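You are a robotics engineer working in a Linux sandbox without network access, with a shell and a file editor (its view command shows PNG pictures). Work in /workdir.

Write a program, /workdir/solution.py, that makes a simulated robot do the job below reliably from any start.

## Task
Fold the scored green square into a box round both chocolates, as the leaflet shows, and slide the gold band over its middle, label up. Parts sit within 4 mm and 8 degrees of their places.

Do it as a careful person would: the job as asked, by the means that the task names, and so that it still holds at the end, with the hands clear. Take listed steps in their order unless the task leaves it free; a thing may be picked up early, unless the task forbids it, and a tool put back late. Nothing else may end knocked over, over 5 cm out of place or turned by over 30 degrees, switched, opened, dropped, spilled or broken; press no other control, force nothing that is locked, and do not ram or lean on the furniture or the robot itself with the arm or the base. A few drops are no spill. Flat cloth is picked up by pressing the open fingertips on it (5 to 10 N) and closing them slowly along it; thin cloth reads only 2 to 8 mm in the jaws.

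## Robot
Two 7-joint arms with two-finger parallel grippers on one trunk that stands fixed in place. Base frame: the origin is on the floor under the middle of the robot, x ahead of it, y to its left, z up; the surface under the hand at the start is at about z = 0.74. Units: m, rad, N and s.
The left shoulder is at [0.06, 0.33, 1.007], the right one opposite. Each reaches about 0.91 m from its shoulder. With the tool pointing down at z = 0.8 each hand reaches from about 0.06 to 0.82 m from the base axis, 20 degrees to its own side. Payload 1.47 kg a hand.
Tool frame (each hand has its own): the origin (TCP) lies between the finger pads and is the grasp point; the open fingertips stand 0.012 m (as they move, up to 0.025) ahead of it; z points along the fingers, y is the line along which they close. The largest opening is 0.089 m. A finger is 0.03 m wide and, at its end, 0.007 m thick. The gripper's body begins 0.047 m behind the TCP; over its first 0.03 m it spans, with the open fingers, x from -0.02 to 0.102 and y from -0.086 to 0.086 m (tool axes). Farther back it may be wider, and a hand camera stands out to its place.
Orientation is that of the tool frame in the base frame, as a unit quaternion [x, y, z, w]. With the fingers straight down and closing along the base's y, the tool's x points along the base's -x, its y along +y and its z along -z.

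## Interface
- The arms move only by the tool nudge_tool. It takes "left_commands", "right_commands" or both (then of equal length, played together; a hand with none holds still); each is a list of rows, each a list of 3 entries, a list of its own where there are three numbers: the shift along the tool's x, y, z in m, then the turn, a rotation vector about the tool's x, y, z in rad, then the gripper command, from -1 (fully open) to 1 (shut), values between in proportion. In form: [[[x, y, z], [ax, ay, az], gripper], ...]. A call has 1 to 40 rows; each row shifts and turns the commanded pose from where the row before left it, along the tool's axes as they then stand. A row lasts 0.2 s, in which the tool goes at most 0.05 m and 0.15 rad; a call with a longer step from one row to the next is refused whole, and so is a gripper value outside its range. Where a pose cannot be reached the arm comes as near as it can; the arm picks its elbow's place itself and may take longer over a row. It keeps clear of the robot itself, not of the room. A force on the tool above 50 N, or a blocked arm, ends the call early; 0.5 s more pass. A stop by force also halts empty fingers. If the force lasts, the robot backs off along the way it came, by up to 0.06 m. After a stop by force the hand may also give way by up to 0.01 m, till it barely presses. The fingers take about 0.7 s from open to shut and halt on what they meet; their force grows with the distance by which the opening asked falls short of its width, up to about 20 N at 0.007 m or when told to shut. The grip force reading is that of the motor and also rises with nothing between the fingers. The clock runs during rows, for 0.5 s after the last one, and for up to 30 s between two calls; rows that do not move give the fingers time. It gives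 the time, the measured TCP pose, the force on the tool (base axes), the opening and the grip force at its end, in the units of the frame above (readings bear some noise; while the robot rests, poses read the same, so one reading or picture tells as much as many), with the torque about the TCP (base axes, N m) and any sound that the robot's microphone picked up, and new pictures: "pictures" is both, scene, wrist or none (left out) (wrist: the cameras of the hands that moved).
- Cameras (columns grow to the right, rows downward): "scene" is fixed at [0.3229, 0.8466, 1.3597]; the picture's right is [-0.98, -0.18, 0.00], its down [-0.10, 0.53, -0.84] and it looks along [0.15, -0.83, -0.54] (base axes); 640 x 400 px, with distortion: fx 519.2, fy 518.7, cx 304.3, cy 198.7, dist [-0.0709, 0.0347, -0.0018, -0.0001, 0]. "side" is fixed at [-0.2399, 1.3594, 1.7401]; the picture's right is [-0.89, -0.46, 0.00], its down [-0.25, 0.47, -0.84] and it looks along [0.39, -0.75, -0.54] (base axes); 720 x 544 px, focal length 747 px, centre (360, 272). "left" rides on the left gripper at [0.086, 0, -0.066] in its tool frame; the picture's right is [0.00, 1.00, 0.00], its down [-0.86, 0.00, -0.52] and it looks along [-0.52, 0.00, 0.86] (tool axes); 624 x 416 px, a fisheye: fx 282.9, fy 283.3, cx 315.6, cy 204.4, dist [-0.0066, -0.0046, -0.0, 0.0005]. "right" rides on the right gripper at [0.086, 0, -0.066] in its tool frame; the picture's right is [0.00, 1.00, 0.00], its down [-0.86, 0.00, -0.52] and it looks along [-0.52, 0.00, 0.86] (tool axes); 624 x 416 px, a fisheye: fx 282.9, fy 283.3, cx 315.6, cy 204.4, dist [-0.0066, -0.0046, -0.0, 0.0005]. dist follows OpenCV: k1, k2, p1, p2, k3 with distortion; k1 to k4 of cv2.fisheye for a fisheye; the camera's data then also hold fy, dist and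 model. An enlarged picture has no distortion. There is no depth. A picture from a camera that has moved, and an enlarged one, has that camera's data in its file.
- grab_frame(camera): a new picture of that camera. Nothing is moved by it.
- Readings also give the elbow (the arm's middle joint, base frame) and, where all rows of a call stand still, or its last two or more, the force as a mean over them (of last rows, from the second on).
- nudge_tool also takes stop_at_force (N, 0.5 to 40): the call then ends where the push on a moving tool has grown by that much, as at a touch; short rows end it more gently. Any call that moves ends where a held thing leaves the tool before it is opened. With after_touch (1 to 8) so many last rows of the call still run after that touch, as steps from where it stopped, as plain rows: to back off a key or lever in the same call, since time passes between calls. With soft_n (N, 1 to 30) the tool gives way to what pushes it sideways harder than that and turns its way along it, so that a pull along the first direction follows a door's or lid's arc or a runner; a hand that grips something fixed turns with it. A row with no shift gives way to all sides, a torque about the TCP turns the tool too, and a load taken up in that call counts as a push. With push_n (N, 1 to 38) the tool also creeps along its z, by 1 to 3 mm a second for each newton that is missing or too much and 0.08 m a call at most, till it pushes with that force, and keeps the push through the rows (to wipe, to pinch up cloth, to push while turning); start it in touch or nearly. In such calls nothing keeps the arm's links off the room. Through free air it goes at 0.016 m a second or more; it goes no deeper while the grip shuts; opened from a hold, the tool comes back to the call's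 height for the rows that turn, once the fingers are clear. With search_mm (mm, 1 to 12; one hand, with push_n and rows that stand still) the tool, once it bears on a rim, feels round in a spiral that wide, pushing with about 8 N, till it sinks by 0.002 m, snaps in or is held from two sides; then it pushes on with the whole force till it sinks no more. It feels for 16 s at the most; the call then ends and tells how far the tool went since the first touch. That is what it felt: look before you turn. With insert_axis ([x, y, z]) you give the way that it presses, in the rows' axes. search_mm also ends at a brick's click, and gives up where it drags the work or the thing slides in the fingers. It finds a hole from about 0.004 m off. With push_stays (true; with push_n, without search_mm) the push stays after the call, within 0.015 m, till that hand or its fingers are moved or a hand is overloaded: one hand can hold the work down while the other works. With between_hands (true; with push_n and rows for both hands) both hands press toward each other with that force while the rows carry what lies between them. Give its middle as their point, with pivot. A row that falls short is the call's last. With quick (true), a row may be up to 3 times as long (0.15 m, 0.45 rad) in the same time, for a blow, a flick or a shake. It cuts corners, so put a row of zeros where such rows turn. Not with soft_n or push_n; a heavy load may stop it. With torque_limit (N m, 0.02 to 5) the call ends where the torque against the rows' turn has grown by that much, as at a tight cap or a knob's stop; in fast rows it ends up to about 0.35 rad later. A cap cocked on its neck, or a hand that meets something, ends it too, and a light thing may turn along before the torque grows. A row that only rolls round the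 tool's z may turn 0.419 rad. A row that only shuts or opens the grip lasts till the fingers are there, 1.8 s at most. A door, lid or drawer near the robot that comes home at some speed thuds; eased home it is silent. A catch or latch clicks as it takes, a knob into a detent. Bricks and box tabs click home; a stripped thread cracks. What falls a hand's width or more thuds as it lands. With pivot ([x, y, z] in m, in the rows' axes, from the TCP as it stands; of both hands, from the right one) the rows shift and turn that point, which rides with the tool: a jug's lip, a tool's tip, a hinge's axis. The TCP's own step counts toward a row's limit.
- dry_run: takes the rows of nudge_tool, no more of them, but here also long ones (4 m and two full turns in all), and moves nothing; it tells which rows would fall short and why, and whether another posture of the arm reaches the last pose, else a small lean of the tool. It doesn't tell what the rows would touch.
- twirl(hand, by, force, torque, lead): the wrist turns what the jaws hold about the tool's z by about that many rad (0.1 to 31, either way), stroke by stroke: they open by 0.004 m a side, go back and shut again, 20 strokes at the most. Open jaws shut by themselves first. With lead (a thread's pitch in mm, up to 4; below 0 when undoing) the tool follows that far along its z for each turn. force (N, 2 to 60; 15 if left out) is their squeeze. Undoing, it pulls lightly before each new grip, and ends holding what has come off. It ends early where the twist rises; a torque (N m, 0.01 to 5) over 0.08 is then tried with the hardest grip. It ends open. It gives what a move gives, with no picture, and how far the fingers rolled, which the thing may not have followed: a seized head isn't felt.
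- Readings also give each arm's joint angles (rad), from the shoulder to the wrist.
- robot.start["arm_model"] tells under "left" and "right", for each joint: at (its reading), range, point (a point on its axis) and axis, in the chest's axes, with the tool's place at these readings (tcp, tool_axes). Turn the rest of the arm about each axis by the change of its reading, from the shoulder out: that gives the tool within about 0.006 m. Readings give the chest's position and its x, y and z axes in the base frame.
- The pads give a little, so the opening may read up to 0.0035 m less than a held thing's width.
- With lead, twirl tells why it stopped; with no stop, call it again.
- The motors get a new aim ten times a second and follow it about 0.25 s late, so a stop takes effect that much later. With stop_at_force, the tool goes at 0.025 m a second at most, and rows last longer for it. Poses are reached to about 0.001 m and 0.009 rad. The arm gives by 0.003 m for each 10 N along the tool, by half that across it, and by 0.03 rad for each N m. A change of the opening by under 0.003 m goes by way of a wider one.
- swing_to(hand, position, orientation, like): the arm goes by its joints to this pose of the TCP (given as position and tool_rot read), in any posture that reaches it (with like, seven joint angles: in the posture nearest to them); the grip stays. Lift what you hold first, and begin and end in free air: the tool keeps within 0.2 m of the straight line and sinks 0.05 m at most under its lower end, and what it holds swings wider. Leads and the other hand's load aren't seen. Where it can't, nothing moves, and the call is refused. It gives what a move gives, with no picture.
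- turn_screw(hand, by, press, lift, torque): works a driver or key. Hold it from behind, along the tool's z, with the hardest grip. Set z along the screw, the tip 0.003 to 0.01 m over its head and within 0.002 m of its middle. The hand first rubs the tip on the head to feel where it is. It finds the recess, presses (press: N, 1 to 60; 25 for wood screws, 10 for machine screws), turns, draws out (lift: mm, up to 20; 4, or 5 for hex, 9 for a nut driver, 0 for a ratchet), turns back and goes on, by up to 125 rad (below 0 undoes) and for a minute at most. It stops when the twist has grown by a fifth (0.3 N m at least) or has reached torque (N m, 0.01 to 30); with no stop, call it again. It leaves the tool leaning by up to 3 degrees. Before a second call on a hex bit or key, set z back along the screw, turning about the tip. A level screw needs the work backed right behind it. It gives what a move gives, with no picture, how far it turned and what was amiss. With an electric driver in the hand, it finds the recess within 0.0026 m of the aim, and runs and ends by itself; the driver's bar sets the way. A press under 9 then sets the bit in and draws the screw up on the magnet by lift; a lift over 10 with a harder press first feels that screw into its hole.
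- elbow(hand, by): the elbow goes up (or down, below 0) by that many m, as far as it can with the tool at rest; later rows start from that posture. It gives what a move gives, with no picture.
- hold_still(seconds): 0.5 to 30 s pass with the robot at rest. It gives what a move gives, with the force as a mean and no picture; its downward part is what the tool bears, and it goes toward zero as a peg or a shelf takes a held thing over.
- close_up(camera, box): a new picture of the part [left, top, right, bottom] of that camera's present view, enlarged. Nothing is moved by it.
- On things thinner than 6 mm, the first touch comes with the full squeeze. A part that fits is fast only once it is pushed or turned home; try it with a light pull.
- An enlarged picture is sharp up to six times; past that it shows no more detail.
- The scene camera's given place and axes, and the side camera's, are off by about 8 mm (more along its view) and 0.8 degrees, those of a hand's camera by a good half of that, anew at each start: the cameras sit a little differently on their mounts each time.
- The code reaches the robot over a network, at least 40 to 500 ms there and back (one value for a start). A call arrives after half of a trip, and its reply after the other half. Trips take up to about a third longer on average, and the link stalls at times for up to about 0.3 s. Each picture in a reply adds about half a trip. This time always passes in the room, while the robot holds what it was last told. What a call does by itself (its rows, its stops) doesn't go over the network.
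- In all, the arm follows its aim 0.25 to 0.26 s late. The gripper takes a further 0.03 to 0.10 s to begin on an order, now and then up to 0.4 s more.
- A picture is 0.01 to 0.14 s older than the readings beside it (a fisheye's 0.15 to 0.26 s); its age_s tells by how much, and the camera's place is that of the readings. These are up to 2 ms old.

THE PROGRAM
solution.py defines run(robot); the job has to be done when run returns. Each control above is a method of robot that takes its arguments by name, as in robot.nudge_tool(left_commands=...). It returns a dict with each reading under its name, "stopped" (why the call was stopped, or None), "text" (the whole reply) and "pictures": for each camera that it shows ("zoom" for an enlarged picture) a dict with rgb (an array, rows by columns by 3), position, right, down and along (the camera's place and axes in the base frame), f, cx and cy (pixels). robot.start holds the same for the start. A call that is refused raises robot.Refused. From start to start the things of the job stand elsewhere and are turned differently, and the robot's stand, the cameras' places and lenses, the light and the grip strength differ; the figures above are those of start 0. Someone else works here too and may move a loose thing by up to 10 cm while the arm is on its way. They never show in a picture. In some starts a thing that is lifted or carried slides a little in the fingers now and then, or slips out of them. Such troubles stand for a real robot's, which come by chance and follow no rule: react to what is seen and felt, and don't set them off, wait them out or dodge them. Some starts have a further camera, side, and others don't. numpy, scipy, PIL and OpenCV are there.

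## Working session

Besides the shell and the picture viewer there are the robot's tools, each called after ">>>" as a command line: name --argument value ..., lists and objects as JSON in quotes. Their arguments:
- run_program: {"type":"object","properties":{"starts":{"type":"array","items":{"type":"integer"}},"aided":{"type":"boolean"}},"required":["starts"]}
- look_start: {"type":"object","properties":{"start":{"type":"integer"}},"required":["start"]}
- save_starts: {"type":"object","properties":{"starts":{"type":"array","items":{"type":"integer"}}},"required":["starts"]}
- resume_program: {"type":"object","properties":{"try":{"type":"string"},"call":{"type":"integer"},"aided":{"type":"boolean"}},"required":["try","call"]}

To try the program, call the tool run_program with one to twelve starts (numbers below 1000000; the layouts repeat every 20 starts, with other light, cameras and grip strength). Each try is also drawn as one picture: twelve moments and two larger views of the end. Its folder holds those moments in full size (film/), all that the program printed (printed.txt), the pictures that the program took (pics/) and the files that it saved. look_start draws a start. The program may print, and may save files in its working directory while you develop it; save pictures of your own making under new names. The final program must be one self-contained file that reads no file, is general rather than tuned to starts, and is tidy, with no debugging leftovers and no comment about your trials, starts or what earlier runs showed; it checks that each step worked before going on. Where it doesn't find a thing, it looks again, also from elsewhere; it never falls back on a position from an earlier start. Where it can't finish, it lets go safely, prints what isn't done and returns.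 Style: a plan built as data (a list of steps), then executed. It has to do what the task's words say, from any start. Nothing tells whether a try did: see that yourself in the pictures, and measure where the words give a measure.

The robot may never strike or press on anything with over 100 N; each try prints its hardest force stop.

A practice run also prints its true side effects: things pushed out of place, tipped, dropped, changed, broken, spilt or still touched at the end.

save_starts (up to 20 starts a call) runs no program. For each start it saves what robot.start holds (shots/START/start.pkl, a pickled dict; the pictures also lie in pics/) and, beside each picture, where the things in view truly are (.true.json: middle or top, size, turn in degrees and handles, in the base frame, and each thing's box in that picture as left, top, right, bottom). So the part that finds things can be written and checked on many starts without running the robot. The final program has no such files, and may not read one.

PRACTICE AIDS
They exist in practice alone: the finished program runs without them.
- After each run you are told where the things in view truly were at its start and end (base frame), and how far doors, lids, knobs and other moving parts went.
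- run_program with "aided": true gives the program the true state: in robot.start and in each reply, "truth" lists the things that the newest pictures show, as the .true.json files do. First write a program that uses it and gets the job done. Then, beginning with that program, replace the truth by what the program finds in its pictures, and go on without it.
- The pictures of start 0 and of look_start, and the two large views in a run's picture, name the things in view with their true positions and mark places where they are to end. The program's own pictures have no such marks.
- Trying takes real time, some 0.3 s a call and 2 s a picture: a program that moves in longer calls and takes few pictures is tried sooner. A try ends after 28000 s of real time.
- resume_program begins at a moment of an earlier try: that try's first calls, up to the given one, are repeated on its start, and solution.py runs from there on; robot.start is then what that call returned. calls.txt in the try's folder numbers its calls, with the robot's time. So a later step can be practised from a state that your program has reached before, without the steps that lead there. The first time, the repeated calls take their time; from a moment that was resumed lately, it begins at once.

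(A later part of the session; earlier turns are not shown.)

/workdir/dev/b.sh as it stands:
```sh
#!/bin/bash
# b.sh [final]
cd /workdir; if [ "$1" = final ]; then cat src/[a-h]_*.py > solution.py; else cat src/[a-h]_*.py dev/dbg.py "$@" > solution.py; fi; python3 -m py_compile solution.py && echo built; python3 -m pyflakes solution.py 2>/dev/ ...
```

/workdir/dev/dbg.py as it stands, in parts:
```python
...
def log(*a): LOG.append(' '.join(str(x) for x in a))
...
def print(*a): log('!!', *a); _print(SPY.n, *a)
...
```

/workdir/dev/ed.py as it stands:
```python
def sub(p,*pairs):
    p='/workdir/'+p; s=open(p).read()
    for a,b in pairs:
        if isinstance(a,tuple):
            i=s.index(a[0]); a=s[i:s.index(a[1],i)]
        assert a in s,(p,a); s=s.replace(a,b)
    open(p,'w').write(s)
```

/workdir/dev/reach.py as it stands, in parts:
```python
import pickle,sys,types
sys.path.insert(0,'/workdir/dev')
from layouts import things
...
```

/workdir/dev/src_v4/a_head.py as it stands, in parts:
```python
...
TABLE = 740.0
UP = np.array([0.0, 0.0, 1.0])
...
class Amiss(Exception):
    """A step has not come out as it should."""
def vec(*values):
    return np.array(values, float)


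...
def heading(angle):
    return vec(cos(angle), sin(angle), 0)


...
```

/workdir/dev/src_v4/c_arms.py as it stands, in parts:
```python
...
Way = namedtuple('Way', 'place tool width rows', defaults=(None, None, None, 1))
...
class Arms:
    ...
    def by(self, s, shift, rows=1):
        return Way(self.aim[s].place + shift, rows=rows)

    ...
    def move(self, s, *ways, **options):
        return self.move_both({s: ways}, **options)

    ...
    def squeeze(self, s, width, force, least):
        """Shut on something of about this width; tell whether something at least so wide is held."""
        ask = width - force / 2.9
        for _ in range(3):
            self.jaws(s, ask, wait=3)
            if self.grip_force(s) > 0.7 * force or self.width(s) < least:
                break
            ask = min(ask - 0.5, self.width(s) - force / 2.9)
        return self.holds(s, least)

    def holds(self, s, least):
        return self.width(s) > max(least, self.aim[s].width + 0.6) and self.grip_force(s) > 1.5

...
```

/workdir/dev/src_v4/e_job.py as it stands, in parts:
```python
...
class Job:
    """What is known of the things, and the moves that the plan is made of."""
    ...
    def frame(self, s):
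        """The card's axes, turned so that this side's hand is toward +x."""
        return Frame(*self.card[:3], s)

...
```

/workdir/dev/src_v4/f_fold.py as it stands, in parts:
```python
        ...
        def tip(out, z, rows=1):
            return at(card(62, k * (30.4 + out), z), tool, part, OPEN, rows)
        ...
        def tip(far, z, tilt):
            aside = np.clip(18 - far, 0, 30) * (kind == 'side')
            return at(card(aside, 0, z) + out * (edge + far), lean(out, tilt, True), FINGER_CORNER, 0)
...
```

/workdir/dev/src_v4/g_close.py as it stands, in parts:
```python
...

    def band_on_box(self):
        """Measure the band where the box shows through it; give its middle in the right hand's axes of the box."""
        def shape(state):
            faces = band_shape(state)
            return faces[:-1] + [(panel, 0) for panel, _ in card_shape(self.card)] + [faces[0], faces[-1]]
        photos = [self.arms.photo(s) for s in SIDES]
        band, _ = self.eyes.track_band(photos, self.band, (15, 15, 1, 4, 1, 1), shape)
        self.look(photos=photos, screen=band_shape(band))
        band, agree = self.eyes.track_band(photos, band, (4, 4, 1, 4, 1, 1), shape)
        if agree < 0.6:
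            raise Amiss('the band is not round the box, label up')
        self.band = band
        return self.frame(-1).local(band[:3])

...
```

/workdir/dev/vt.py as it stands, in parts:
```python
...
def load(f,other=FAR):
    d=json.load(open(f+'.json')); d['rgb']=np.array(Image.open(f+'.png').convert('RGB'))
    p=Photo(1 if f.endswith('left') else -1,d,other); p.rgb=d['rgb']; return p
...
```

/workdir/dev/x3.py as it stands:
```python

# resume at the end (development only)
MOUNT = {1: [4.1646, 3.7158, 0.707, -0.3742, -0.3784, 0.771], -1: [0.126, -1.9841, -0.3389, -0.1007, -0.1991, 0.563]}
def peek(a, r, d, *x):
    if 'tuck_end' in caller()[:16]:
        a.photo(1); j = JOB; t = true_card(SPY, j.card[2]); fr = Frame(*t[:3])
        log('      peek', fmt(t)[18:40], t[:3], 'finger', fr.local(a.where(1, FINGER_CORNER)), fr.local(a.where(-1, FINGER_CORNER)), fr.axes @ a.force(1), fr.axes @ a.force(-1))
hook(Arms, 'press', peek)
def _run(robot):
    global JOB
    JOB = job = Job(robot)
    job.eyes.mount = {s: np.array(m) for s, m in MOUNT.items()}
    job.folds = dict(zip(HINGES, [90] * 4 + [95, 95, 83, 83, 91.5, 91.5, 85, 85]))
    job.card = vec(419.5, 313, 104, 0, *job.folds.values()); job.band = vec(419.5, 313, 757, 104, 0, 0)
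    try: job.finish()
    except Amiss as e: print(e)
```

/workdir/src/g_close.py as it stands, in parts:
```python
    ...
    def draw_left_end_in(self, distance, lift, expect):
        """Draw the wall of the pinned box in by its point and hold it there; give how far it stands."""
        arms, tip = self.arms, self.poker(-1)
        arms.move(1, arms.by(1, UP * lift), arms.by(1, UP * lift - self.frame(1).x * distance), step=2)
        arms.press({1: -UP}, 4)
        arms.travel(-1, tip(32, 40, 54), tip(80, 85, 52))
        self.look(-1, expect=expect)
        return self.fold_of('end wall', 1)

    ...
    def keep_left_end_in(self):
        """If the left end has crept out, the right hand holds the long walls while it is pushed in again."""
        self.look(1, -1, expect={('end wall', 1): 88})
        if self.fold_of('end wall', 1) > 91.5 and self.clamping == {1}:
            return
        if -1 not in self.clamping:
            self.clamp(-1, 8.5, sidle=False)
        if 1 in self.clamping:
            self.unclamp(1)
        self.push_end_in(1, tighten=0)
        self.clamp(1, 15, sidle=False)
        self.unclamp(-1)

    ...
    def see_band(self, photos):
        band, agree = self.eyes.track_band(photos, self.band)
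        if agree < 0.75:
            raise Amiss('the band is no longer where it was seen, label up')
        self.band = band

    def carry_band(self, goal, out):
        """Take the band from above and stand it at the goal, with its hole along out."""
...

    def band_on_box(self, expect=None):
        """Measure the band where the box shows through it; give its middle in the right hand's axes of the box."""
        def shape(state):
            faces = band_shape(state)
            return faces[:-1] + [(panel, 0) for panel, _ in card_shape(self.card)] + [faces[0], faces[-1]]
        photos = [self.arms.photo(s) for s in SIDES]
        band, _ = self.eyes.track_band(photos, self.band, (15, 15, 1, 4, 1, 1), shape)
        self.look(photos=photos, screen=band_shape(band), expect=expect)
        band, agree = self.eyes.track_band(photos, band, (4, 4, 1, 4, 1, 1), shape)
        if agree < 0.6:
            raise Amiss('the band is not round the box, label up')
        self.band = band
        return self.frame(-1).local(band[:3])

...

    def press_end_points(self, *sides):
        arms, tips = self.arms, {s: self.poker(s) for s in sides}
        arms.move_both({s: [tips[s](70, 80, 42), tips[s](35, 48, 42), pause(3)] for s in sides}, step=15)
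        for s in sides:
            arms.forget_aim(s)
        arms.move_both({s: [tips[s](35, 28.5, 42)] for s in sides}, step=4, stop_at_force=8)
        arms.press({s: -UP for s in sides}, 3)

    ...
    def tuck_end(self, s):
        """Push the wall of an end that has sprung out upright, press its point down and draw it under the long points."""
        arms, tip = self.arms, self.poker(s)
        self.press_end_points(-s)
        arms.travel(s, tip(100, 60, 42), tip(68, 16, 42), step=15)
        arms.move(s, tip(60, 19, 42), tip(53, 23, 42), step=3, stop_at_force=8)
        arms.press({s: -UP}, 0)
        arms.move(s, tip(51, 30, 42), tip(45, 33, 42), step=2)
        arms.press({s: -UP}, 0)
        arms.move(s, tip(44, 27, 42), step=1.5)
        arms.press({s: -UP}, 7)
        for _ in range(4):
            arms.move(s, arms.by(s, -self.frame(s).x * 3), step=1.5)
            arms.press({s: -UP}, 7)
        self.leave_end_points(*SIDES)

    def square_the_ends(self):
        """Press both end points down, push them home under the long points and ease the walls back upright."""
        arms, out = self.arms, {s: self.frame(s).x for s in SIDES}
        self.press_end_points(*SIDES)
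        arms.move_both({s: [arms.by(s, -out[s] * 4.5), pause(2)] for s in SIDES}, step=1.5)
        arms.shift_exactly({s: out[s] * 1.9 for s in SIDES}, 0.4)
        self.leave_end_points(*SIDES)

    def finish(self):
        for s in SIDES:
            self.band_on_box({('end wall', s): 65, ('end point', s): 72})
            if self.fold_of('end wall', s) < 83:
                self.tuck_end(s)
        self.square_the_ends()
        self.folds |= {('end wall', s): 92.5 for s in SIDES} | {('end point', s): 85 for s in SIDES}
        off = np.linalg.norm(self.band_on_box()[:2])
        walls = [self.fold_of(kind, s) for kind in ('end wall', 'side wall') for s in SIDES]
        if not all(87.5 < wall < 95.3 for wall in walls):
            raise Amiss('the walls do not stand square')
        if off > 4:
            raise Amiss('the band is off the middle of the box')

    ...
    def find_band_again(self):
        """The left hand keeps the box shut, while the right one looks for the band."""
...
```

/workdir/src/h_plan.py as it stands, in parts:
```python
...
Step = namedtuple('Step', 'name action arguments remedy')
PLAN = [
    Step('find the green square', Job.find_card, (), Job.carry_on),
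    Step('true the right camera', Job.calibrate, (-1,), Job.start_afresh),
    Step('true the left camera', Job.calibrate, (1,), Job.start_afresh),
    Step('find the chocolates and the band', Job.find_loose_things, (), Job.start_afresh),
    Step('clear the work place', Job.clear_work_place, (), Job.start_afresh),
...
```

```bash
cd /workdir; grep -v -E '^    band|shifted' runs/052_start63/log.txt | head -16 | cut -c1-170
```

```text
    4 band_on_box<finish<_ru  89  89  90  90 |  60  93 |  64  83 |  90  91 |  85  85 @[419.7 313.6 103.9] F[[0,0,0],[0,0,0]]
      true                    90  90 nan nan |  56  96 |  70  81 |  91  91 |  87  83 d[-0.3  2.6 -0.1] choc [[18, -1]]
      peek  82  96 |  70  97 |  9 [420. 311. 104.] finger [54.8 -0.8 22.5] [-33.7  -1.1  24.8] [0.4 0.9 0.1] [ 0.5 -0.2  2.9]
      peek  82  96 |  70  97 |  9 [420. 311. 104.] finger [47.3  0.3 32.6] [-33.6  -1.   24.8] [-0.5  0.3  0.3] [0.3 0.4 1.5]
      peek  84  96 |  78  97 |  9 [420. 311. 104.] finger [47.  -0.6 27.2] [-32.3  -1.3  26.2] [0.8 0.5 6.3] [0.  0.1 3.6]
      peek  89  96 |  72  97 |  9 [420. 311. 104.] finger [44.6 -0.6 27.6] [-32.5  -1.3  26.1] [1.3 2.4 7.2] [ 0.9 -0.2  3.7]
      peek  96  96 |  50  97 |  8 [420. 311. 104.] finger [41.2 -1.7 25.4] [-33.8  -1.6  25.4] [ 1.2 -0.9  5.1] [-0.7 -0.   3.7]
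      peek  96  96 |  50  97 |  8 [420. 311. 104.] finger [39.3 -1.8 25.6] [-33.8  -1.5  25. ] [ 1.4 -0.7  7.5] [-0.4 -0.   3.5]
      peek  96  96 |  50  97 |  8 [420. 311. 104.] finger [36.4 -1.9 24.9] [-33.7  -1.1  24.4] [1.6 0.4 7.1] [-2.6  0.4  1.3]
   60 band_on_box<finish<_ru  90  90  90  90 |  80  94 |  83  83 |  90  89 |  85  85 @[421.5 303.2 103.9] F[[0,0,0],[0,0,-1]]
      true                    90  89 nan nan |  78  96 |  57  81 |  90  90 |  88  84 d[-0.5  1.2 -0.1] choc [[18, -1]]
    stop 62 press_end_points<square_the_ends<finish<_run<run stopped in row 5 (left hand): the force on the tool changed by as much
    PRESS short press_end_points<square_the_ends<finish<_run<run 3 [array([-0.1, -0.6,  2.3]), array([-0.9,  0.4,  4.1])]
   80 band_on_box<finish<_ru  90  90  90  90 |  77  90 |  85  85 |  90  91 |  85  85 @[422.  302.6 103.2] F[[-1,0,0],[0,0,0]]
      true                    90  90 nan nan |  72  94 |  70  84 |  91  91 |  87  83 d[ 0.   2.6 -0.8] choc [[18, 0]]
!! the walls do not stand square
```

```bash
cd /workdir; python3 - <<'E'
import sys; sys.path.insert(0,'/workdir/dev')
from ed import sub
sub('src/g_close.py',
("tip(60, 19, 42), tip(53, 23, 42)","tip(60, 19, 42), tip(54, 23, 42)"),
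("tip(51, 30, 42), tip(45, 33, 42), step=2","tip(53, 36, 42), tip(38, 40, 42), step=4"),
("tip(44, 27, 42), step=1.5","tip(38, 25, 42), step=2"),
("for _ in range(4):\n            arms.move(s, arms.by(s, -self.frame(s).x * 3)","for _ in range(3):\n            arms.move(s, arms.by(s, -self.frame(s).x * 3)"))
E
dev/b.sh dev/x3.py
```

```text
built
```

>>> resume_program --try "049_start63" --call 630 --aided true

```text
start 63: the program ran to its end; ended at 1313 s after 67 calls; force stops 0; side effects: none; picture: runs/053_start63/film.png
truly, at the start (base frame, m): scored green square middle [0.459, 0.186, 0.741], turned 7.0 degrees; gold paper band middle [0.377, 0.007, 0.764], turned 5.0 degrees; round chocolate middle [0.448, -0.154, 0.749], turned 171.0 degrees; round chocolate middle [0.46, 0.031, 0.755], turned -74.0 degrees; scored green square right back tab middle [0.509, 0.23, 0.746], turned to 22.0 degrees (shut 90.0, open 0.0); swap box leaflet middle [0.734, 0.233, 0.873], turned -73.0 degrees; scored green square right point middle [0.539, 0.195, 0.749], turned to 16.0 degrees (shut 90.0, open 0.0); scored green square back point middle [0.45, 0.258, 0.751], turned to 16.0 degrees (shut 90.0, open 0.0); scored green square right wall middle [0.516, 0.192, 0.743], turned to 8.9 degrees (shut 90.0, open 0.0); scored green square back wall middle [0.453, 0.231, 0.743], turned to 9.0 degrees (shut 90.0, open 0.0); scored green square right front tab middle [0.518, 0.154, 0.746], turned to 22.0 degrees (shut 90.0, open 0.0); scored green square left back tab middle [0.399, 0.218, 0.746], turned to 22.0 degrees (shut 90.0, open 0.0); scored green square front wall middle [0.464, 0.14, 0.743], turned to 9.0 degrees (shut 90.0, open 0.0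); scored green square front point middle [0.467, 0.113, 0.751], turned to 16.0 degrees (shut 86.0, open 0.0); scored green square left wall middle [0.401, 0.179, 0.743], turned to 8.9 degrees (shut 90.0, open 0.0); scored green square left point middle [0.378, 0.177, 0.749], turned to 16.0 degrees (shut 90.0, open 0.0)
truly, at the end (base frame, m): scored green square middle [0.419, 0.306, 0.742], turned -76.0 degrees; gold paper band middle [0.42, 0.31, 0.758], turned 103.0 degrees; round chocolate middle [0.416, 0.327, 0.751], turned -62.0 degrees; scored green square left point middle [0.409, 0.348, 0.773], turned to 70.1 degrees (shut 90.0, open 0.0); scored green square right point middle [0.427, 0.276, 0.768], turned to 83.2 degrees (shut 90.0, open 0.0); scored green square left wall middle [0.407, 0.354, 0.754], turned to 73.4 degrees (shut 90.0, open 0.0); scored green square right wall middle [0.43, 0.264, 0.754], turned to 94.4 degrees (shut 90.0, open 0.0); scored green square left back tab middle [0.439, 0.352, 0.755], turned to 90.1 degrees (shut 90.0, open 0.0); scored green square left front tab middle [0.38, 0.338, 0.755], turned to 90.2 degrees (shut 90.0, open 0.0); scored green square back point middle [0.435, 0.31, 0.771], turned to 82.9 degrees (shut 90.0, open 0.0); scored green square front point middle [0.403, 0.302, 0.77], turned to 87.4 degrees (shut 86.0, open 0.0); scored green square back wall middle [0.45, 0.314, 0.755], turned to 91.0 degrees (shut 90.0, open 0.0); scored green square front wall middle [0.389, 0.299, 0.755], turned to 91.1 degrees (shut 90.0, open 0.0); swap trimmings board middle [0.407, -0.038, 0.743], turned -65.0 degrees; swap box leaflet middle [0.747, 0.237, 0.873], turned -75.0 degrees
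truly, parts that move: scored green square right back tab turns from 90 (shut) to 0 (open) degrees: 22 at the start, 22 to 22 on the way, 22 at the end; scored green square right point turns from 90 (shut) to 0 (open) degrees: 16 at the start, 16 to 98.4 on the way, 83.2 at the end; scored green square back point turns from 90 (shut) to 0 (open) degrees: 16 at the start, 16 to 83.2 on the way, 82.9 at the end; scored green square right wall turns from 90 (shut) to 0 (open) degrees: 8.9 at the start, 8.9 to 96.2 on the way, 94.4 at the end; scored green square back wall turns from 90 (shut) to 0 (open) degrees: 9 at the start, 9 to 91 on the way, 91 at the end; scored green square right front tab turns from 90 (shut) to 0 (open) degrees: 22 at the start, 22 to 22 on the way, 22 at the end; scored green square left back tab turns from 90 (shut) to 0 (open) degrees: 22 at the start, 22 to 90.2 on the way, 90.1 at the end; scored green square front wall turns from 90 (shut) to 0 (open) degrees: 9 at the start, 9 to 91.1 on the way, 91.1 at the end
67 the walls do not stand square
```

```bash
cd /workdir; grep -v -E '^    band|shifted' runs/053_start63/log.txt | head -16 | cut -c1-170
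```

```text
    4 band_on_box<finish<_ru  89  89  90  90 |  60  93 |  64  83 |  90  91 |  85  85 @[419.8 313.6 103.9] F[[0,0,0],[0,0,0]]
      true                    90  90 nan nan |  56  96 |  70  81 |  91  91 |  87  83 d[-0.2  2.6 -0.1] choc [[18, -1]]
      peek  78  96 |  70  97 |  9 [420. 311. 104.] finger [56.1 -0.1 23. ] [-32.7  -0.9  24.7] [0.3 0.8 0.1] [-0.3 -0.7  1.5]
      peek  78  96 |  70  97 |  9 [420. 311. 104.] finger [39.3 -0.6 39.3] [-32.7  -0.9  24.7] [-0.4 -0.6  0.2] [1.3 0.2 1.9]
      peek  74  96 | 118  97 |  9 [421. 310. 104.] finger [41.6 -0.5 23.1] [-32.   -0.6  25.6] [0.9 0.2 8.2] [-0.1 -0.4  3.3]
      peek  74  96 | 118  97 |  9 [421. 309. 104.] finger [40.3 -1.5 23.1] [-31.5  -0.7  25.4] [1.6 0.5 8. ] [0.  0.1 3.6]
      peek  75  96 | 117  97 |  9 [421. 308. 104.] finger [38.9 -1.6 23. ] [-30.5  -0.9  25.3] [ 0.8 -0.7  8.6] [-0.5 -0.4  2.6]
      peek  76  96 | 116  97 |  9 [421. 308. 104.] finger [35.9 -1.3 22.7] [-30.4  -0.6  25.1] [0.6 0.4 7.6] [-0.7 -0.   3.3]
   49 band_on_box<finish<_ru  90  90  90  90 |  79  93 |  83  83 |  90  91 |  85  85 @[419.8 309.6 104.1] F[[0,0,0],[0,0,0]]
      true                    90  90 nan nan |  77  96 |  70  81 |  91  91 |  87  83 d[-0.2  2.6  0.1] choc [[18, -1]]
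   67 band_on_box<finish<_ru  90  90  90  90 |  76  92 |  85  85 |  91  90 |  85  85 @[418.9 308.6 103.8] F[[1,0,-1],[0,1,0]]
      true                    90  90 nan nan |  73  94 |  70  83 |  91  91 |  87  83 d[-0.1  2.6 -0.2] choc [[19, -2]]
!! the walls do not stand square
```

```bash
cd /workdir; python3 - <<'E'
import sys; sys.path.insert(0,'/workdir/dev')
from ed import sub
old=open('dev/src_v4/g_close.py').read()
part=old[old.index("    def square_the_ends(self):"):old.index("        self.folds |= {('end wall', s): 92.5")]
sub('src/g_close.py',
(("    def press_end_points(self","        self.folds |= {('end wall', s): 92.5"),part),
("    def band_on_box(self, expect=None):","    def band_on_box(self):"),
(", expect=expect)\n        band, agree",")\n        band, agree"),
("> 91.5 and self.clamping == {1}","> 92 and self.clamping == {1}"))
E
diff -r dev/src_v4 src; grep -B3 -A3 'missed the band' runs/049_start1/log.txt | cut -c1-170; grep -c 'missed the band' runs/0[34]*/printed.txt | grep -v ':0'
```

```text
diff -r dev/src_v4/g_close.py src/g_close.py
117a118,130
>     def keep_left_end_in(self):
>         """If the left end has crept out, the right hand holds the long walls while it is pushed in again."""
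>         self.look(1, -1, expect={('end wall', 1): 88})
>         if self.fold_of('end wall', 1) > 92 and self.clamping == {1}:
>             return
>         if -1 not in self.clamping:
>             self.clamp(-1, 8.5, sidle=False)
>         if 1 in self.clamping:
>             self.unclamp(1)
>         self.push_end_in(1, tighten=0)
>         self.clamp(1, 15, sidle=False)
>         self.unclamp(-1)
> 
344,349c357,359
<     def free_right_hand(self):
<         """The left hand keeps the box shut."""
<         if self.clamping != {-1}:
<             self.let_go(-1)
<         else:
<             self.let_go(1)
---
>     def free_other_hand(self):
>         """One hand keeps the box shut, the left one if it can."""
>         self.let_go(1 if self.clamping == {-1} else -1)
diff -r dev/src_v4/h_plan.py src/h_plan.py
21,22c21,24
<     Step('fold in the right short point', Job.close_right_end, (), Job.free_right_hand),
<     Step('fold over the long points', Job.fold_long_points, (), Job.free_right_hand),
---
>     Step('fold in the right short point', Job.close_right_end, (), Job.free_other_hand),
>     Step('keep the left end in', Job.keep_left_end_in, (), Job.free_other_hand),
>     Step('fold over the long points', Job.fold_long_points, (), Job.free_other_hand),
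>     Step('keep the left end under the long points', Job.keep_left_end_in, (), Job.free_other_hand),
    squeeze -1 True ask 67.2 w 71.7 f 10.3
    band [446.4 177.4 757.6 -78.7  -0.8   0.5] 0.90 err [-0.6 -0.6 -0.4] 0.3 tilt 0
    squeeze -1 False ask 66.1 w 66.6 f 0.1
!! slide the band on: the fingers missed the band
    band [374.3 212.2 755.6 -82.9   1.9  -0.7] 0.90 err [-0.7 -0.8 -2.4] 0.1 tilt 0
    band [374.3 212.6 757.  -82.9   1.8  -0.6] 0.92 err [-0.7 -0.4 -1. ] 0.1 tilt 0
    squeeze -1 True ask 66.2 w 71.7 f 10.8
runs/041_start53/printed.txt:1
runs/047_start69/printed.txt:1
runs/049_start1/printed.txt:1
```

```bash
cd /workdir; sed -n '/def clear_work_place/,/^    def [a-z_]*(.*\n/p' src/e_job.py | head -34; cat > dev/x4.py <<'E'

# band drops (development only)
def drops(job):
    a = job.arms
    for n, h in enumerate([32, 32, 32, 32, 60, 60, 60, 60]):
        real = a.travel
        def travel(s, *ways, **k):
            if k.get('step') == 20 and a.holds(-1, 67):
                real(-1, a.by(-1, UP * h), step=20)
                d = vec(450, -80, 0) - a.aim[-1].place * (1, 1, 0); d = heading(n * 100) if np.linalg.norm(d) < 60 else d / np.linalg.norm(d)
                a.move(-1, a.by(-1, d * 20), Way(a.aim[-1].place + d * 25, width=80), a.by(-1, d * 100), step=20)
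                raise Amiss('dropped')
            return real(s, *ways, **k)
        a.travel = travel
        try: job.carry_band(vec(450, 150, TABLE), heading(280))
        except Amiss as e: log('DROP', h, e)
        del a.travel
        try: job.find_band_again(); log('DROP found', job.band, SPY.T['gold paper band']['tilt'])
        except Amiss as e: log('DROP', e, SPY.T['gold paper band']['tilt']); return
PLAN[4:] = [Step('drops', drops, (), Job.carry_on)]
E
dev/b.sh dev/x4.py
```

```text
    def clear_work_place(self):
        for index, place in enumerate(self.loose):
            if in_the_way(place, self.card, 20):
                self.move_chocolate_aside(index)
        if any(in_the_way(part, self.card, 35) for part in band_parts(self.band)):
            self.carry_band(self.free_place(self.band[:3], 40), own_side(-1))
            self.go_home(-1)

    def pack_chocolate(self, s):
        """Each hand lays one chocolate into its own end of the box, the left hand the one nearer to it."""
        if s in self.packed:
            return

        def nearest():
            return min(range(len(self.loose)), key=lambda i: -s * self.loose[i][1])
        if not handy(s, self.loose[nearest()]):
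            self.move_chocolate_aside(nearest())
        index = nearest()
        self.go_home(-s)
        self.stand_by(s)
        self.look(s)
        part = self.grasp_chocolate(s, self.loose[index])
        card = self.frame(s)
        self.arms.travel(s, at(card(130, 0, 95), lean(card.x, CHOCOLATE_LEAN), part),
                         at(card(75, 0, 85), lean(card.x, CHOCOLATE_LEAN), part))
        part, photo = self.chocolate_in_hand(s, part)
        self.look(photos=[photo])
        card = self.frame(s)
        tool = lean(card.x, CHOCOLATE_LEAN)

        def over(x, z):
            return at(card(x, 0, z), tool, part)
        self.arms.travel(s, over(45, 75), over(32, 45), over(CHOCOLATE_PLACE, 26), pause(2), step=8)
        self.arms.forget_aim(s)
built
```

>>> run_program --starts '[15,6]' --aided true

```text
start 15: the program ran to its end; ended at 332 s after 220 calls; force stops 0; side effects: none; picture: runs/054_start15/film.png
truly, at the start (base frame, m): scored green square middle [0.519, 0.09, 0.741], turned 100.0 degrees; gold paper band middle [0.389, -0.268, 0.762], turned -34.0 degrees; round chocolate middle [0.611, -0.074, 0.749], turned 80.0 degrees; round chocolate middle [0.422, -0.119, 0.755], turned 102.0 degrees; scored green square back point middle [0.447, 0.077, 0.751], turned to 16.0 degrees (shut 90.0, open 0.0); scored green square right back tab middle [0.471, 0.138, 0.746], turned to 22.0 degrees (shut 90.0, open 0.0); scored green square back wall middle [0.474, 0.082, 0.743], turned to 9.0 degrees (shut 90.0, open 0.0); scored green square right point middle [0.505, 0.17, 0.749], turned to 16.0 degrees (shut 90.0, open 0.0); scored green square right wall middle [0.509, 0.147, 0.743], turned to 8.9 degrees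 (shut 90.0, open 0.0); scored green square left back tab middle [0.491, 0.029, 0.746], turned to 22.0 degrees (shut 90.0, open 0.0); scored green square right front tab middle [0.547, 0.152, 0.746], turned to 22.0 degrees (shut 90.0, open 0.0); scored green square left wall middle [0.53, 0.033, 0.743], turned to 8.9 degrees (shut 90.0, open 0.0); scored green square front wall middle [0.564, 0.099, 0.743], turned to 9.0 degrees (shut 90.0, open 0.0); scored green square left point middle [0.534, 0.011, 0.749], turned to 16.0 degrees (shut 90.0, open 0.0); scored green square front point middle [0.591, 0.103, 0.751], turned to 16.0 degrees (shut 86.0, open 0.0); scored green square left front tab middle [0.567, 0.043, 0.746], turned to 22.0 degrees (shut 90.0, open 0.0)
truly, at the end (base frame, m): scored green square middle [0.519, 0.09, 0.741], turned 100.0 degrees; gold paper band middle [0.443, -0.174, 0.761], turned -46.0 degrees; round chocolate middle [0.611, -0.074, 0.749], turned 80.0 degrees; round chocolate middle [0.42, -0.122, 0.755], turned 101.0 degrees; scored green square back point middle [0.447, 0.077, 0.751], turned to 16.0 degrees (shut 90.0, open 0.0); scored green square right back tab middle [0.471, 0.138, 0.746], turned to 22.0 degrees (shut 90.0, open 0.0); scored green square back wall middle [0.474, 0.082, 0.743], turned to 9.0 degrees (shut 90.0, open 0.0); scored green square right point middle [0.505, 0.17, 0.749], turned to 16.0 degrees (shut 90.0, open 0.0); scored green square right wall middle [0.509, 0.147, 0.743], turned to 8.9 degrees (shut 90.0, open 0.0); scored green square left back tab middle [0.491, 0.029, 0.746], turned to 22.0 degrees (shut 90.0, open 0.0); scored green square right front tab middle [0.547, 0.152, 0.746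], turned to 22.0 degrees (shut 90.0, open 0.0); scored green square left wall middle [0.53, 0.033, 0.743], turned to 8.9 degrees (shut 90.0, open 0.0); scored green square front wall middle [0.564, 0.099, 0.743], turned to 9.0 degrees (shut 90.0, open 0.0); scored green square left point middle [0.534, 0.011, 0.749], turned to 16.0 degrees (shut 90.0, open 0.0); scored green square front point middle [0.591, 0.103, 0.751], turned to 16.0 degrees (shut 86.0, open 0.0); scored green square left front tab middle [0.567, 0.043, 0.746], turned to 22.0 degrees (shut 90.0, open 0.0)
truly, parts that move: scored green square back point turns from 90 (shut) to 0 (open) degrees: 16 at the start, 16 to 16 on the way, 16 at the end; scored green square right back tab turns from 90 (shut) to 0 (open) degrees: 22 at the start, 22 to 22 on the way, 22 at the end; scored green square back wall turns from 90 (shut) to 0 (open) degrees: 9 at the start, 9 to 9 on the way, 9 at the end; scored green square right point turns from 90 (shut) to 0 (open) degrees: 16 at the start, 16 to 16 on the way, 16 at the end; scored green square right wall turns from 90 (shut) to 0 (open) degrees: 8.9 at the start, 8.9 to 8.9 on the way, 8.9 at the end; scored green square left back tab turns from 90 (shut) to 0 (open) degrees: 22 at the start, 22 to 22 on the way, 22 at the end; scored green square right front tab turns from 90 (shut) to 0 (open) degrees: 22 at the start, 22 to 22 on the way, 22 at the end; scored green square left wall turns from 90 (shut) to 0 (open) degrees: 8.9 at the start, 8.9 to 8.9 on the way, 8.9 at the end
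220 The box is folded round both chocolates, with the band on its middle.

start 6: the program ran to its end; ended at 474 s after 315 calls; force stops 0; side effects: none; picture: runs/054_start6/film.png
truly, at the start (base frame, m): scored green square middle [0.468, 0.176, 0.741], turned -175.0 degrees; gold paper band middle [0.353, -0.163, 0.764], turned 150.0 degrees; round chocolate middle [0.588, -0.118, 0.749], turned -153.0 degrees; round chocolate middle [0.355, -0.019, 0.755], turned 0.0 degrees; scored green square front point middle [0.462, 0.249, 0.751], turned to 16.0 degrees (shut 86.0, open 0.0); scored green square right front tab middle [0.409, 0.21, 0.746], turned to 22.0 degrees (shut 90.0, open 0.0); scored green square front wall middle [0.464, 0.222, 0.743], turned to 9.0 degrees (shut 90.0, open 0.0); scored green square left front tab middle [0.52, 0.219, 0.746], turned to 22.0 degrees (shut 90.0, open 0.0); scored green square right point middle [0.387, 0.169, 0.749], turned to 16.0 degrees (shut 90.0, open 0.0); scored green square right wall middle [0.41, 0.171, 0.743], turned to 8.9 degrees (shut 90.0, open 0.0); scored green square left wall middle [0.525, 0.181, 0.743], turned to 8.9 degrees (shut 90.0, open 0.0); scored green square left point middle [0.549, 0.183, 0.749], turned to 16.0 degrees (shut 90.0, open 0.0); scored green square right back tab middle [0.416, 0.133, 0.746], turned to 22.0 degrees (shut 90.0, open 0.0); scored green square back wall middle [0.471, 0.131, 0.743], turned to 9.0 degrees (shut 90.0, open 0.0); scored green square left back tab middle [0.526, 0.142, 0.746], turned to 22.0 degrees (shut 90.0, open 0.0); scored green square back point middle [0.474, 0.103, 0.751], turned to 16.0 degrees (shut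 90.0, open 0.0)
truly, at the end (base frame, m): scored green square middle [0.468, 0.176, 0.741], turned -175.0 degrees; gold paper band middle [0.431, -0.098, 0.764], turned 159.0 degrees; round chocolate middle [0.588, -0.118, 0.749], turned -153.0 degrees; round chocolate middle [0.355, -0.019, 0.755], turned 0.0 degrees; scored green square back point middle [0.474, 0.103, 0.751], turned to 16.0 degrees (shut 90.0, open 0.0); scored green square right back tab middle [0.416, 0.133, 0.746], turned to 22.0 degrees (shut 90.0, open 0.0); scored green square back wall middle [0.471, 0.131, 0.743], turned to 9.0 degrees (shut 90.0, open 0.0); scored green square right point middle [0.387, 0.169, 0.749], turned to 16.0 degrees (shut 90.0, open 0.0); scored green square right wall middle [0.41, 0.171, 0.743], turned to 8.9 degrees (shut 90.0, open 0.0); scored green square left back tab middle [0.526, 0.142, 0.746], turned to 22.0 degrees (shut 90.0, open 0.0); scored green square right front tab middle [0.409, 0.21, 0.746], turned to 22.0 degrees (shut 90.0, open 0.0); scored green square left wall middle [0.525, 0.181, 0.743], turned to 8.9 degrees (shut 90.0, open 0.0); scored green square front wall middle [0.464, 0.222, 0.743], turned to 9.0 degrees (shut 90.0, open 0.0); scored green square left point middle [0.549, 0.183, 0.749], turned to 16.0 degrees (shut 90.0, open 0.0); scored green square left front tab middle [0.52, 0.219, 0.746], turned to 22.0 degrees (shut 90.0, open 0.0); scored green square front point middle [0.462, 0.249, 0.751], turned to 16.0 degrees (shut 86.0, open 0.0)
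truly, parts that move: scored green square front point turns from 86 (shut) to 0 (open) degrees: 16 at the start, 16 to 16 on the way, 16 at the end; scored green square right front tab turns from 90 (shut) to 0 (open) degrees: 22 at the start, 22 to 22 on the way, 22 at the end; scored green square front wall turns from 90 (shut) to 0 (open) degrees: 9 at the start, 9 to 9 on the way, 9 at the end; scored green square left front tab turns from 90 (shut) to 0 (open) degrees: 22 at the start, 22 to 22 on the way, 22 at the end; scored green square right point turns from 90 (shut) to 0 (open) degrees: 16 at the start, 16 to 16 on the way, 16 at the end; scored green square right wall turns from 90 (shut) to 0 (open) degrees: 8.9 at the start, 8.9 to 8.9 on the way, 8.9 at the end; scored green square left wall turns from 90 (shut) to 0 (open) degrees: 8.9 at the start, 8.9 to 8.9 on the way, 8.9 at the end; scored green square left point turns from 90 (shut) to 0 (open) degrees: 16 at the start, 16 to 16 on the way, 16 at the end
315 The box is folded round both chocolates, with the band on its middle.
```

```bash
cd /workdir; grep -E 'DROP|Error' runs/054_start*/log.txt | cut -c6-140
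```

```text
054_start15/log.txt:DROP 32 dropped
054_start15/log.txt:DROP found [ 389.  -249.2  758.2  145.3    0.    -7.1] 9
054_start15/log.txt:DROP 32 dropped
054_start15/log.txt:DROP found [ 393.8 -228.8  761.5  142.4    0.    -7.5] 9
054_start15/log.txt:DROP 32 dropped
054_start15/log.txt:DROP found [ 396.8 -210.5  764.2  139.7    0.    -8.6] 10
054_start15/log.txt:DROP 32 dropped
054_start15/log.txt:DROP found [ 411.3 -175.3  764.8  138.4    0.    -7.1] 0
054_start15/log.txt:DROP 60 dropped
054_start15/log.txt:DROP the gold band is not in sight, label up 83
054_start6/log.txt:DROP 32 dropped
054_start6/log.txt:DROP found [ 367.3 -149.7  762.9  150.5    0.    -0.8] 0
054_start6/log.txt:DROP 32 dropped
054_start6/log.txt:DROP found [ 381.8 -137.1  763.   152.4    0.    -0.1] 0
054_start6/log.txt:DROP 32 dropped
054_start6/log.txt:DROP found [ 397.9 -119.6  763.2  155.2    0.     0.1] 0
054_start6/log.txt:DROP 32 dropped
054_start6/log.txt:DROP found [ 415.9 -106.9  763.4  154.     0.    -0.4] 0
054_start6/log.txt:DROP 60 dropped
054_start6/log.txt:DROP found [437.7 -90.3 765.  154.1   0.    3.8] 0
054_start6/log.txt:DROP 60 dropped
054_start6/log.txt:DROP found [416.2 -69.8 763.4 158.    0.    3.6] 0
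054_start6/log.txt:DROP 60 dropped
054_start6/log.txt:DROP found [406.  -89.1 763.  155.7   0.    1.9] 0
054_start6/log.txt:DROP 60 dropped
054_start6/log.txt:DROP found [430.5 -97.8 763.8 159.5   0.    1. ] 0
```

```bash
cd /workdir && grep -n "def carry_band" -A45 src/g_close.py && cat dev/b.sh
```

```text
161:    def carry_band(self, goal, out):
162-        """Take the band from above and stand it at the goal, with its hole along out."""
163-        arms, part = self.arms, vec(0, 0, finger_reach(BAND_SIZE[1]) - 6)
164-        side = nearest_half_turn(self.band[3], 260)
165-        tilt = np.interp(self.band[0], [450, 520], [0, 30]) * max(cos(side - 190), 0)
166-
167-        def over_band():
168-            return lean(heading(nearest_half_turn(self.band[3], side)), tilt)
169-        arms.jaws(-1, OPEN)
170-        photos = [self.go_and_gaze(-1, self.band[:3], over_band(), 230)]
171-        self.see_band(photos)
172-        tool = over_band()
173-        arms.travel(-1, at(self.band[:3] + UP * 70, tool, part), at(self.band[:3] + UP * 45, tool, part), step=20)
174-        self.see_band(photos + [arms.photo(-1)])
175-        arms.travel(-1, at(self.band[:3], over_band(), part), step=3, stop_at_force=5)
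176-        if not arms.squeeze(-1, BAND_SIZE[1], 14, 67):
177-            raise Amiss('the fingers missed the band')
178-        tool = lean(out, tilt)
179-        arms.travel(-1, arms.by(-1, UP * 60), step=20)
180-        arms.travel(-1, at(goal + out * 15 + UP * 80, tool, part), at(goal + UP * 32, tool, part), step=20)
181-        if not arms.holds(-1, 67):
182-            raise Amiss('the band slipped out of the fingers')
183-        self.set_down(-1, at(goal + UP * (BAND_SIZE[2] / 2 - 1), tool, part), width=OPEN)
184-        self.band = vec(*arms.where(-1, part), np.degrees(np.arctan2(out[1], out[0])), 0, 0)
185-        arms.travel(-1, arms.by(-1, UP * 50))
186-
187-    def band_on_box(self):
188-        """Measure the band where the box shows through it; give its middle in the right hand's axes of the box."""
189-        def shape(state):
190-            faces = band_shape(state)
191-            return faces[:-1] + [(panel, 0) for panel, _ in card_shape(self.card)] + [faces[0], faces[-1]]
192-        photos = [self.arms.photo(s) for s in SIDES]
193-        band, _ = self.eyes.track_band(photos, self.band, (15, 15, 1, 4, 1, 1), shape)
194-        self.look(photos=photos, screen=band_shape(band))
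195-        band, agree = self.eyes.track_band(photos, band, (4, 4, 1, 4, 1, 1), shape)
196-        if agree < 0.6:
197-            raise Amiss('the band is not round the box, label up')
198-        self.band = band
199-        return self.frame(-1).local(band[:3])
200-
201-    def grip_band(self):
202-        """Take the standing band by its sides, leaning away from the box; give how it sits in the hand."""
203-        arms, part = self.arms, vec(0, 0, finger_reach(BAND_SIZE[1]))
204-        out = heading(nearest_half_turn(self.band[3], self.card[2] + 180))
205-        middle, tool = self.band[:3] + out * 2 + UP * 0.7, lean(out, 55)
206-        arms.travel(-1, at(middle + out * 50 + UP * 42, tool, part, OPEN))
#!/bin/bash
# b.sh [final]
cd /workdir; if [ "$1" = final ]; then cat src/[a-h]_*.py > solution.py; else cat src/[a-h]_*.py dev/dbg.py "$@" > solution.py; fi; python3 -m py_compile solution.py && echo built; python3 -m pyflakes solution.py 2>/dev/null | head
```

```bash
cd /workdir && grep -n "carry_band" -B14 -A10 src/g_close.py | sed -n 1,200p | tail -75; grep -n "BAND_SIZE =\|^BOX\|^WALL\|^HEIGHT" src/a_head.py; cat src/h_plan.py
```

```text
147-        folded = {('side point', 1): 55, ('side point', -1): 47}
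148-        photos = self.look(1, -1, expect=folded)
149-        if np.mean([self.eyes.bare_share(photo, self.frame(-photo.side)(CHOCOLATE_PLACE, 0, 10)) for photo in photos]) > 0.2:
150-            raise Amiss('the long points do not stay over the chocolates')
151-        self.folds |= folded
152-
153-    # ------------------------------------------------------------ the band
154-
155-    def see_band(self, photos):
156-        band, agree = self.eyes.track_band(photos, self.band)
157-        if agree < 0.75:
158-            raise Amiss('the band is no longer where it was seen, label up')
159-        self.band = band
160-
161:    def carry_band(self, goal, out):
162-        """Take the band from above and stand it at the goal, with its hole along out."""
163-        arms, part = self.arms, vec(0, 0, finger_reach(BAND_SIZE[1]) - 6)
164-        side = nearest_half_turn(self.band[3], 260)
165-        tilt = np.interp(self.band[0], [450, 520], [0, 30]) * max(cos(side - 190), 0)
166-
167-        def over_band():
168-            return lean(heading(nearest_half_turn(self.band[3], side)), tilt)
169-        arms.jaws(-1, OPEN)
170-        photos = [self.go_and_gaze(-1, self.band[:3], over_band(), 230)]
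171-        self.see_band(photos)
--
203-        arms, part = self.arms, vec(0, 0, finger_reach(BAND_SIZE[1]))
204-        out = heading(nearest_half_turn(self.band[3], self.card[2] + 180))
205-        middle, tool = self.band[:3] + out * 2 + UP * 0.7, lean(out, 55)
206-        arms.travel(-1, at(middle + out * 50 + UP * 42, tool, part, OPEN))
207-        arms.travel(-1, at(middle, tool, part), step=5, stop_at_force=8)
208-        if not arms.squeeze(-1, BAND_SIZE[1], 17, 67):
209-            raise Amiss('the fingers missed the band')
210-        place, tool = arms.pose(-1)
211-        return tool.inv().apply(self.band[:3] - place) * (1, 0, 1)
212-
213-    def present_band(self):
214-        """Stand the band before the box's end, in the fingers; give a maker of waypoints along the box."""
215-        arms, card = self.arms, self.frame(-1)
216-        if np.linalg.norm(card.local(self.band[:3])[:2] - (135, 0)) > 25 or abs(nearest_half_turn(self.band[3] - self.card[2], 0)) > 15:
217:            self.carry_band(card(135, 0, 0), card.x)
218-        self.stand_by(-1)
219-        photos = [self.gaze(-1, self.band[:3], lean(card.x, tilt), 210) for tilt in (20, 55)]
220-        self.see_band(photos)
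221-        part = self.grip_band()
222-        arms.travel(-1, arms.by(-1, UP * 8), step=4)
223-        arms.travel(-1, at(card(90, 0, 26), lean(card.x, 55), part), step=15)
224-        photos = self.look(1, -1)
225-        self.band = vec(*arms.where(-1, part), self.card[2], 0, 0)
226-        band, agree = self.eyes.track_band(photos[1:], self.band, (2, 2, 1, 1, 3, 0))
227-        if agree < 0.7 or not arms.holds(-1, 67):

# ---------------------------------------------------------------- the plan

Step = namedtuple('Step', 'name action arguments remedy')
PLAN = [
    Step('find the green square', Job.find_card, (), Job.carry_on),
    Step('true the right camera', Job.calibrate, (-1,), Job.start_afresh),
    Step('true the left camera', Job.calibrate, (1,), Job.start_afresh),
    Step('find the chocolates and the band', Job.find_loose_things, (), Job.start_afresh),
    Step('clear the work place', Job.clear_work_place, (), Job.start_afresh),
    Step('bring the card to the work place', Job.bring_card, (), Job.start_afresh),
    Step('fold the left tabs', Job.fold_tabs, (1,), Job.start_afresh),
    Step('fold the right tabs', Job.fold_tabs, (-1,), Job.start_afresh),
    Step('raise the right short wall', Job.raise_end_wall, (-1,), Job.start_afresh),
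    Step('raise the left short wall', Job.raise_end_wall, (1,), Job.start_afresh),
    Step('raise the far long wall', Job.raise_side_wall, (1,), Job.start_afresh),
    Step('raise the near long wall', Job.raise_side_wall, (-1,), Job.start_afresh),
    Step('lay in the first chocolate', Job.pack_chocolate, (-1,), Job.start_afresh),
    Step('lay in the second chocolate', Job.pack_chocolate, (1,), Job.start_afresh),
    Step('fold in the left short point', Job.close_left_end, (), Job.start_afresh),
    Step('fold in the right short point', Job.close_right_end, (), Job.free_other_hand),
    Step('keep the left end in', Job.keep_left_end_in, (), Job.free_other_hand),
    Step('fold over the long points', Job.fold_long_points, (), Job.free_other_hand),
    Step('keep the left end under the long points', Job.keep_left_end_in, (), Job.free_other_hand),
    Step('slide the band on', Job.slide_band, (), Job.find_band_again),
    Step('centre the band', Job.centre_band, (), Job.carry_on),
    Step('let go of the box', Job.let_go, (1,), Job.carry_on),
    Step('square the ends and check the box', Job.finish, (), Job.carry_on),
    Step('take the right hand away', Job.leave_work, (-1,), Job.carry_on),
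    Step('take the left hand away', Job.leave_work, (1,), Job.carry_on),
]


def attempt(job, step):
    """Do a step, with its remedy before each new try; tell whether it worked."""
    for number in range(TRIES + 1):
        try:
            if number:
                step.remedy(job)
            step.action(job, *step.arguments)
            return True
        except (Amiss, job.arms.robot.Refused) as trouble:
            print(f'{step.name}: {trouble}')
    return False


def run(robot):
    job = Job(robot)
    for number, step in enumerate(PLAN):
        if not attempt(job, step):
            for s in (-1, 1):
                try:
                    job.let_go(s)
                except (Amiss, robot.Refused) as trouble:
                    print(f'letting go: {trouble}')
            print('Not done:', '; '.join(rest.name for rest in PLAN[number:]))
            return
    print('The box is folded round both chocolates, with the band on its middle.')
```

```bash
cd /workdir && sed -n 1,60p src/a_head.py; grep -n "def clear_work_place" -A40 src/e_job.py; ls shots | head -30; python3 - <<'E'
import json,glob
for s in range(20):
    f=glob.glob(f'shots/{s}/pics/*scene*.true.json')
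    if not f: continue
    d=json.load(open(f[0]))
    if s==0: print(str(d)[:900])
E
```

```text
"""Fold the scored green square into a box round two chocolates and slide the gold band over it.

Lengths are in mm and angles in degrees throughout; they are converted where the robot is called.
Everything is found with the two hand cameras, by fitting the outlines of known shapes to the pictures.
"""
from collections import namedtuple

import cv2
import numpy as np
from scipy.optimize import least_squares
from scipy.spatial.transform import Rotation as Rot

TABLE = 740.0
UP = np.array([0.0, 0.0, 1.0])
HAND = {1: 'left', -1: 'right'}
SIDES = (1, -1)


class Amiss(Exception):
    """A step has not come out as it should."""


def vec(*values):
    return np.array(values, float)


def cos(angle):
    return np.cos(np.radians(angle))


def sin(angle):
    return np.sin(np.radians(angle))


def heading(angle):
    return vec(cos(angle), sin(angle), 0)


def turn(axis, angle):
    return Rot.from_rotvec(np.asarray(axis, float) * np.radians(angle))


def nearest_half_turn(angle, near):
    """The angle, give or take half turns, that lies nearest to another."""
    return (angle - near + 90) % 180 - 90 + near


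class Frame:
    """Level axes on the table; side -1 turns them by half a turn."""

    def __init__(self, x, y, yaw, side=1):
        self.origin = vec(x, y, TABLE)
        self.x = heading(yaw) * side
        self.y = np.cross(UP, self.x)
        self.axes = np.array([self.x, self.y, UP])

    def __call__(self, x, y, z):
        return self.origin + vec(x, y, z) @ self.axes

    def local(self, point):
264:    def clear_work_place(self):
265-        for index, place in enumerate(self.loose):
266-            if in_the_way(place, self.card, 20):
267-                self.move_chocolate_aside(index)
268-        if any(in_the_way(part, self.card, 35) for part in band_parts(self.band)):
269-            self.carry_band(self.free_place(self.band[:3], 40), own_side(-1))
270-            self.go_home(-1)
271-
272-    def pack_chocolate(self, s):
273-        """Each hand lays one chocolate into its own end of the box, the left hand the one nearer to it."""
274-        if s in self.packed:
275-            return
276-
277-        def nearest():
278-            return min(range(len(self.loose)), key=lambda i: -s * self.loose[i][1])
279-        if not handy(s, self.loose[nearest()]):
280-            self.move_chocolate_aside(nearest())
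281-        index = nearest()
282-        self.go_home(-s)
283-        self.stand_by(s)
284-        self.look(s)
285-        part = self.grasp_chocolate(s, self.loose[index])
286-        card = self.frame(s)
287-        self.arms.travel(s, at(card(130, 0, 95), lean(card.x, CHOCOLATE_LEAN), part),
288-                         at(card(75, 0, 85), lean(card.x, CHOCOLATE_LEAN), part))
289-        part, photo = self.chocolate_in_hand(s, part)
290-        self.look(photos=[photo])
291-        card = self.frame(s)
292-        tool = lean(card.x, CHOCOLATE_LEAN)
293-
294-        def over(x, z):
295-            return at(card(x, 0, z), tool, part)
296-        self.arms.travel(s, over(45, 75), over(32, 45), over(CHOCOLATE_PLACE, 26), pause(2), step=8)
297-        self.arms.forget_aim(s)
298-        self.set_down(s, over(CHOCOLATE_PLACE, 20), over(CHOCOLATE_PLACE, 10), width=43)
299-        self.arms.travel(s, over(26, 24), over(75, 110), step=10)
300-        photos = self.look(s)
301-        place, agree = self.eyes.track_chocolate(photos, self.frame(s)(CHOCOLATE_PLACE, 0, 10), (5, 5, 1))
302-        if agree < 0.6 or not self.in_its_end(place, s):
303-            raise Amiss('the chocolate does not lie in its end of the box')
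304-        self.packed.add(s)
0
1
10
11
12
13
14
15
16
17
18
19
2
3
4
5
6
7
8
9
{'time_s': 0.0, 'things': [{'name': 'scored green square', 'centre': [0.494, 0.251, 0.741], 'size': [0.09, 0.064, 0.001], 'yaw': 82.0, 'tilt': 0, 'foot_top_z': [0.74, 0.741], 'box': [238, 287, 294, 333]}, {'name': 'gold paper band', 'centre': [0.381, -0.065, 0.764], 'size': [0.034, 0.072, 0.036], 'yaw': 91.0, 'tilt': 0, 'foot_top_z': [0.746, 0.782], 'box': [337, 189, 373, 213]}, {'name': 'round chocolate', 'centre': [0.375, -0.165, 0.749], 'size': [0.04, 0.04, 0.018], 'yaw': 154.0, 'tilt': 0, 'foot_top_z': [0.74, 0.758], 'box': [352, 176, 370, 191]}, {'name': 'round chocolate', 'centre': [0.309, 0.045, 0.749], 'size': [0.04, 0.04, 0.018], 'yaw': 43.0, 'tilt': 0, 'foot_top_z': [0.74, 0.758], 'box': [375, 233, 397, 252]}, {'name': 'scored green square right point', 'centre': [0.505, 0.331, 0.749], 'handles': [[0.506, 0.34, 0.754]], 'moves': 'turns', 'axis': [0.99, -0.14, 0.0], 'pivot': [0.
```

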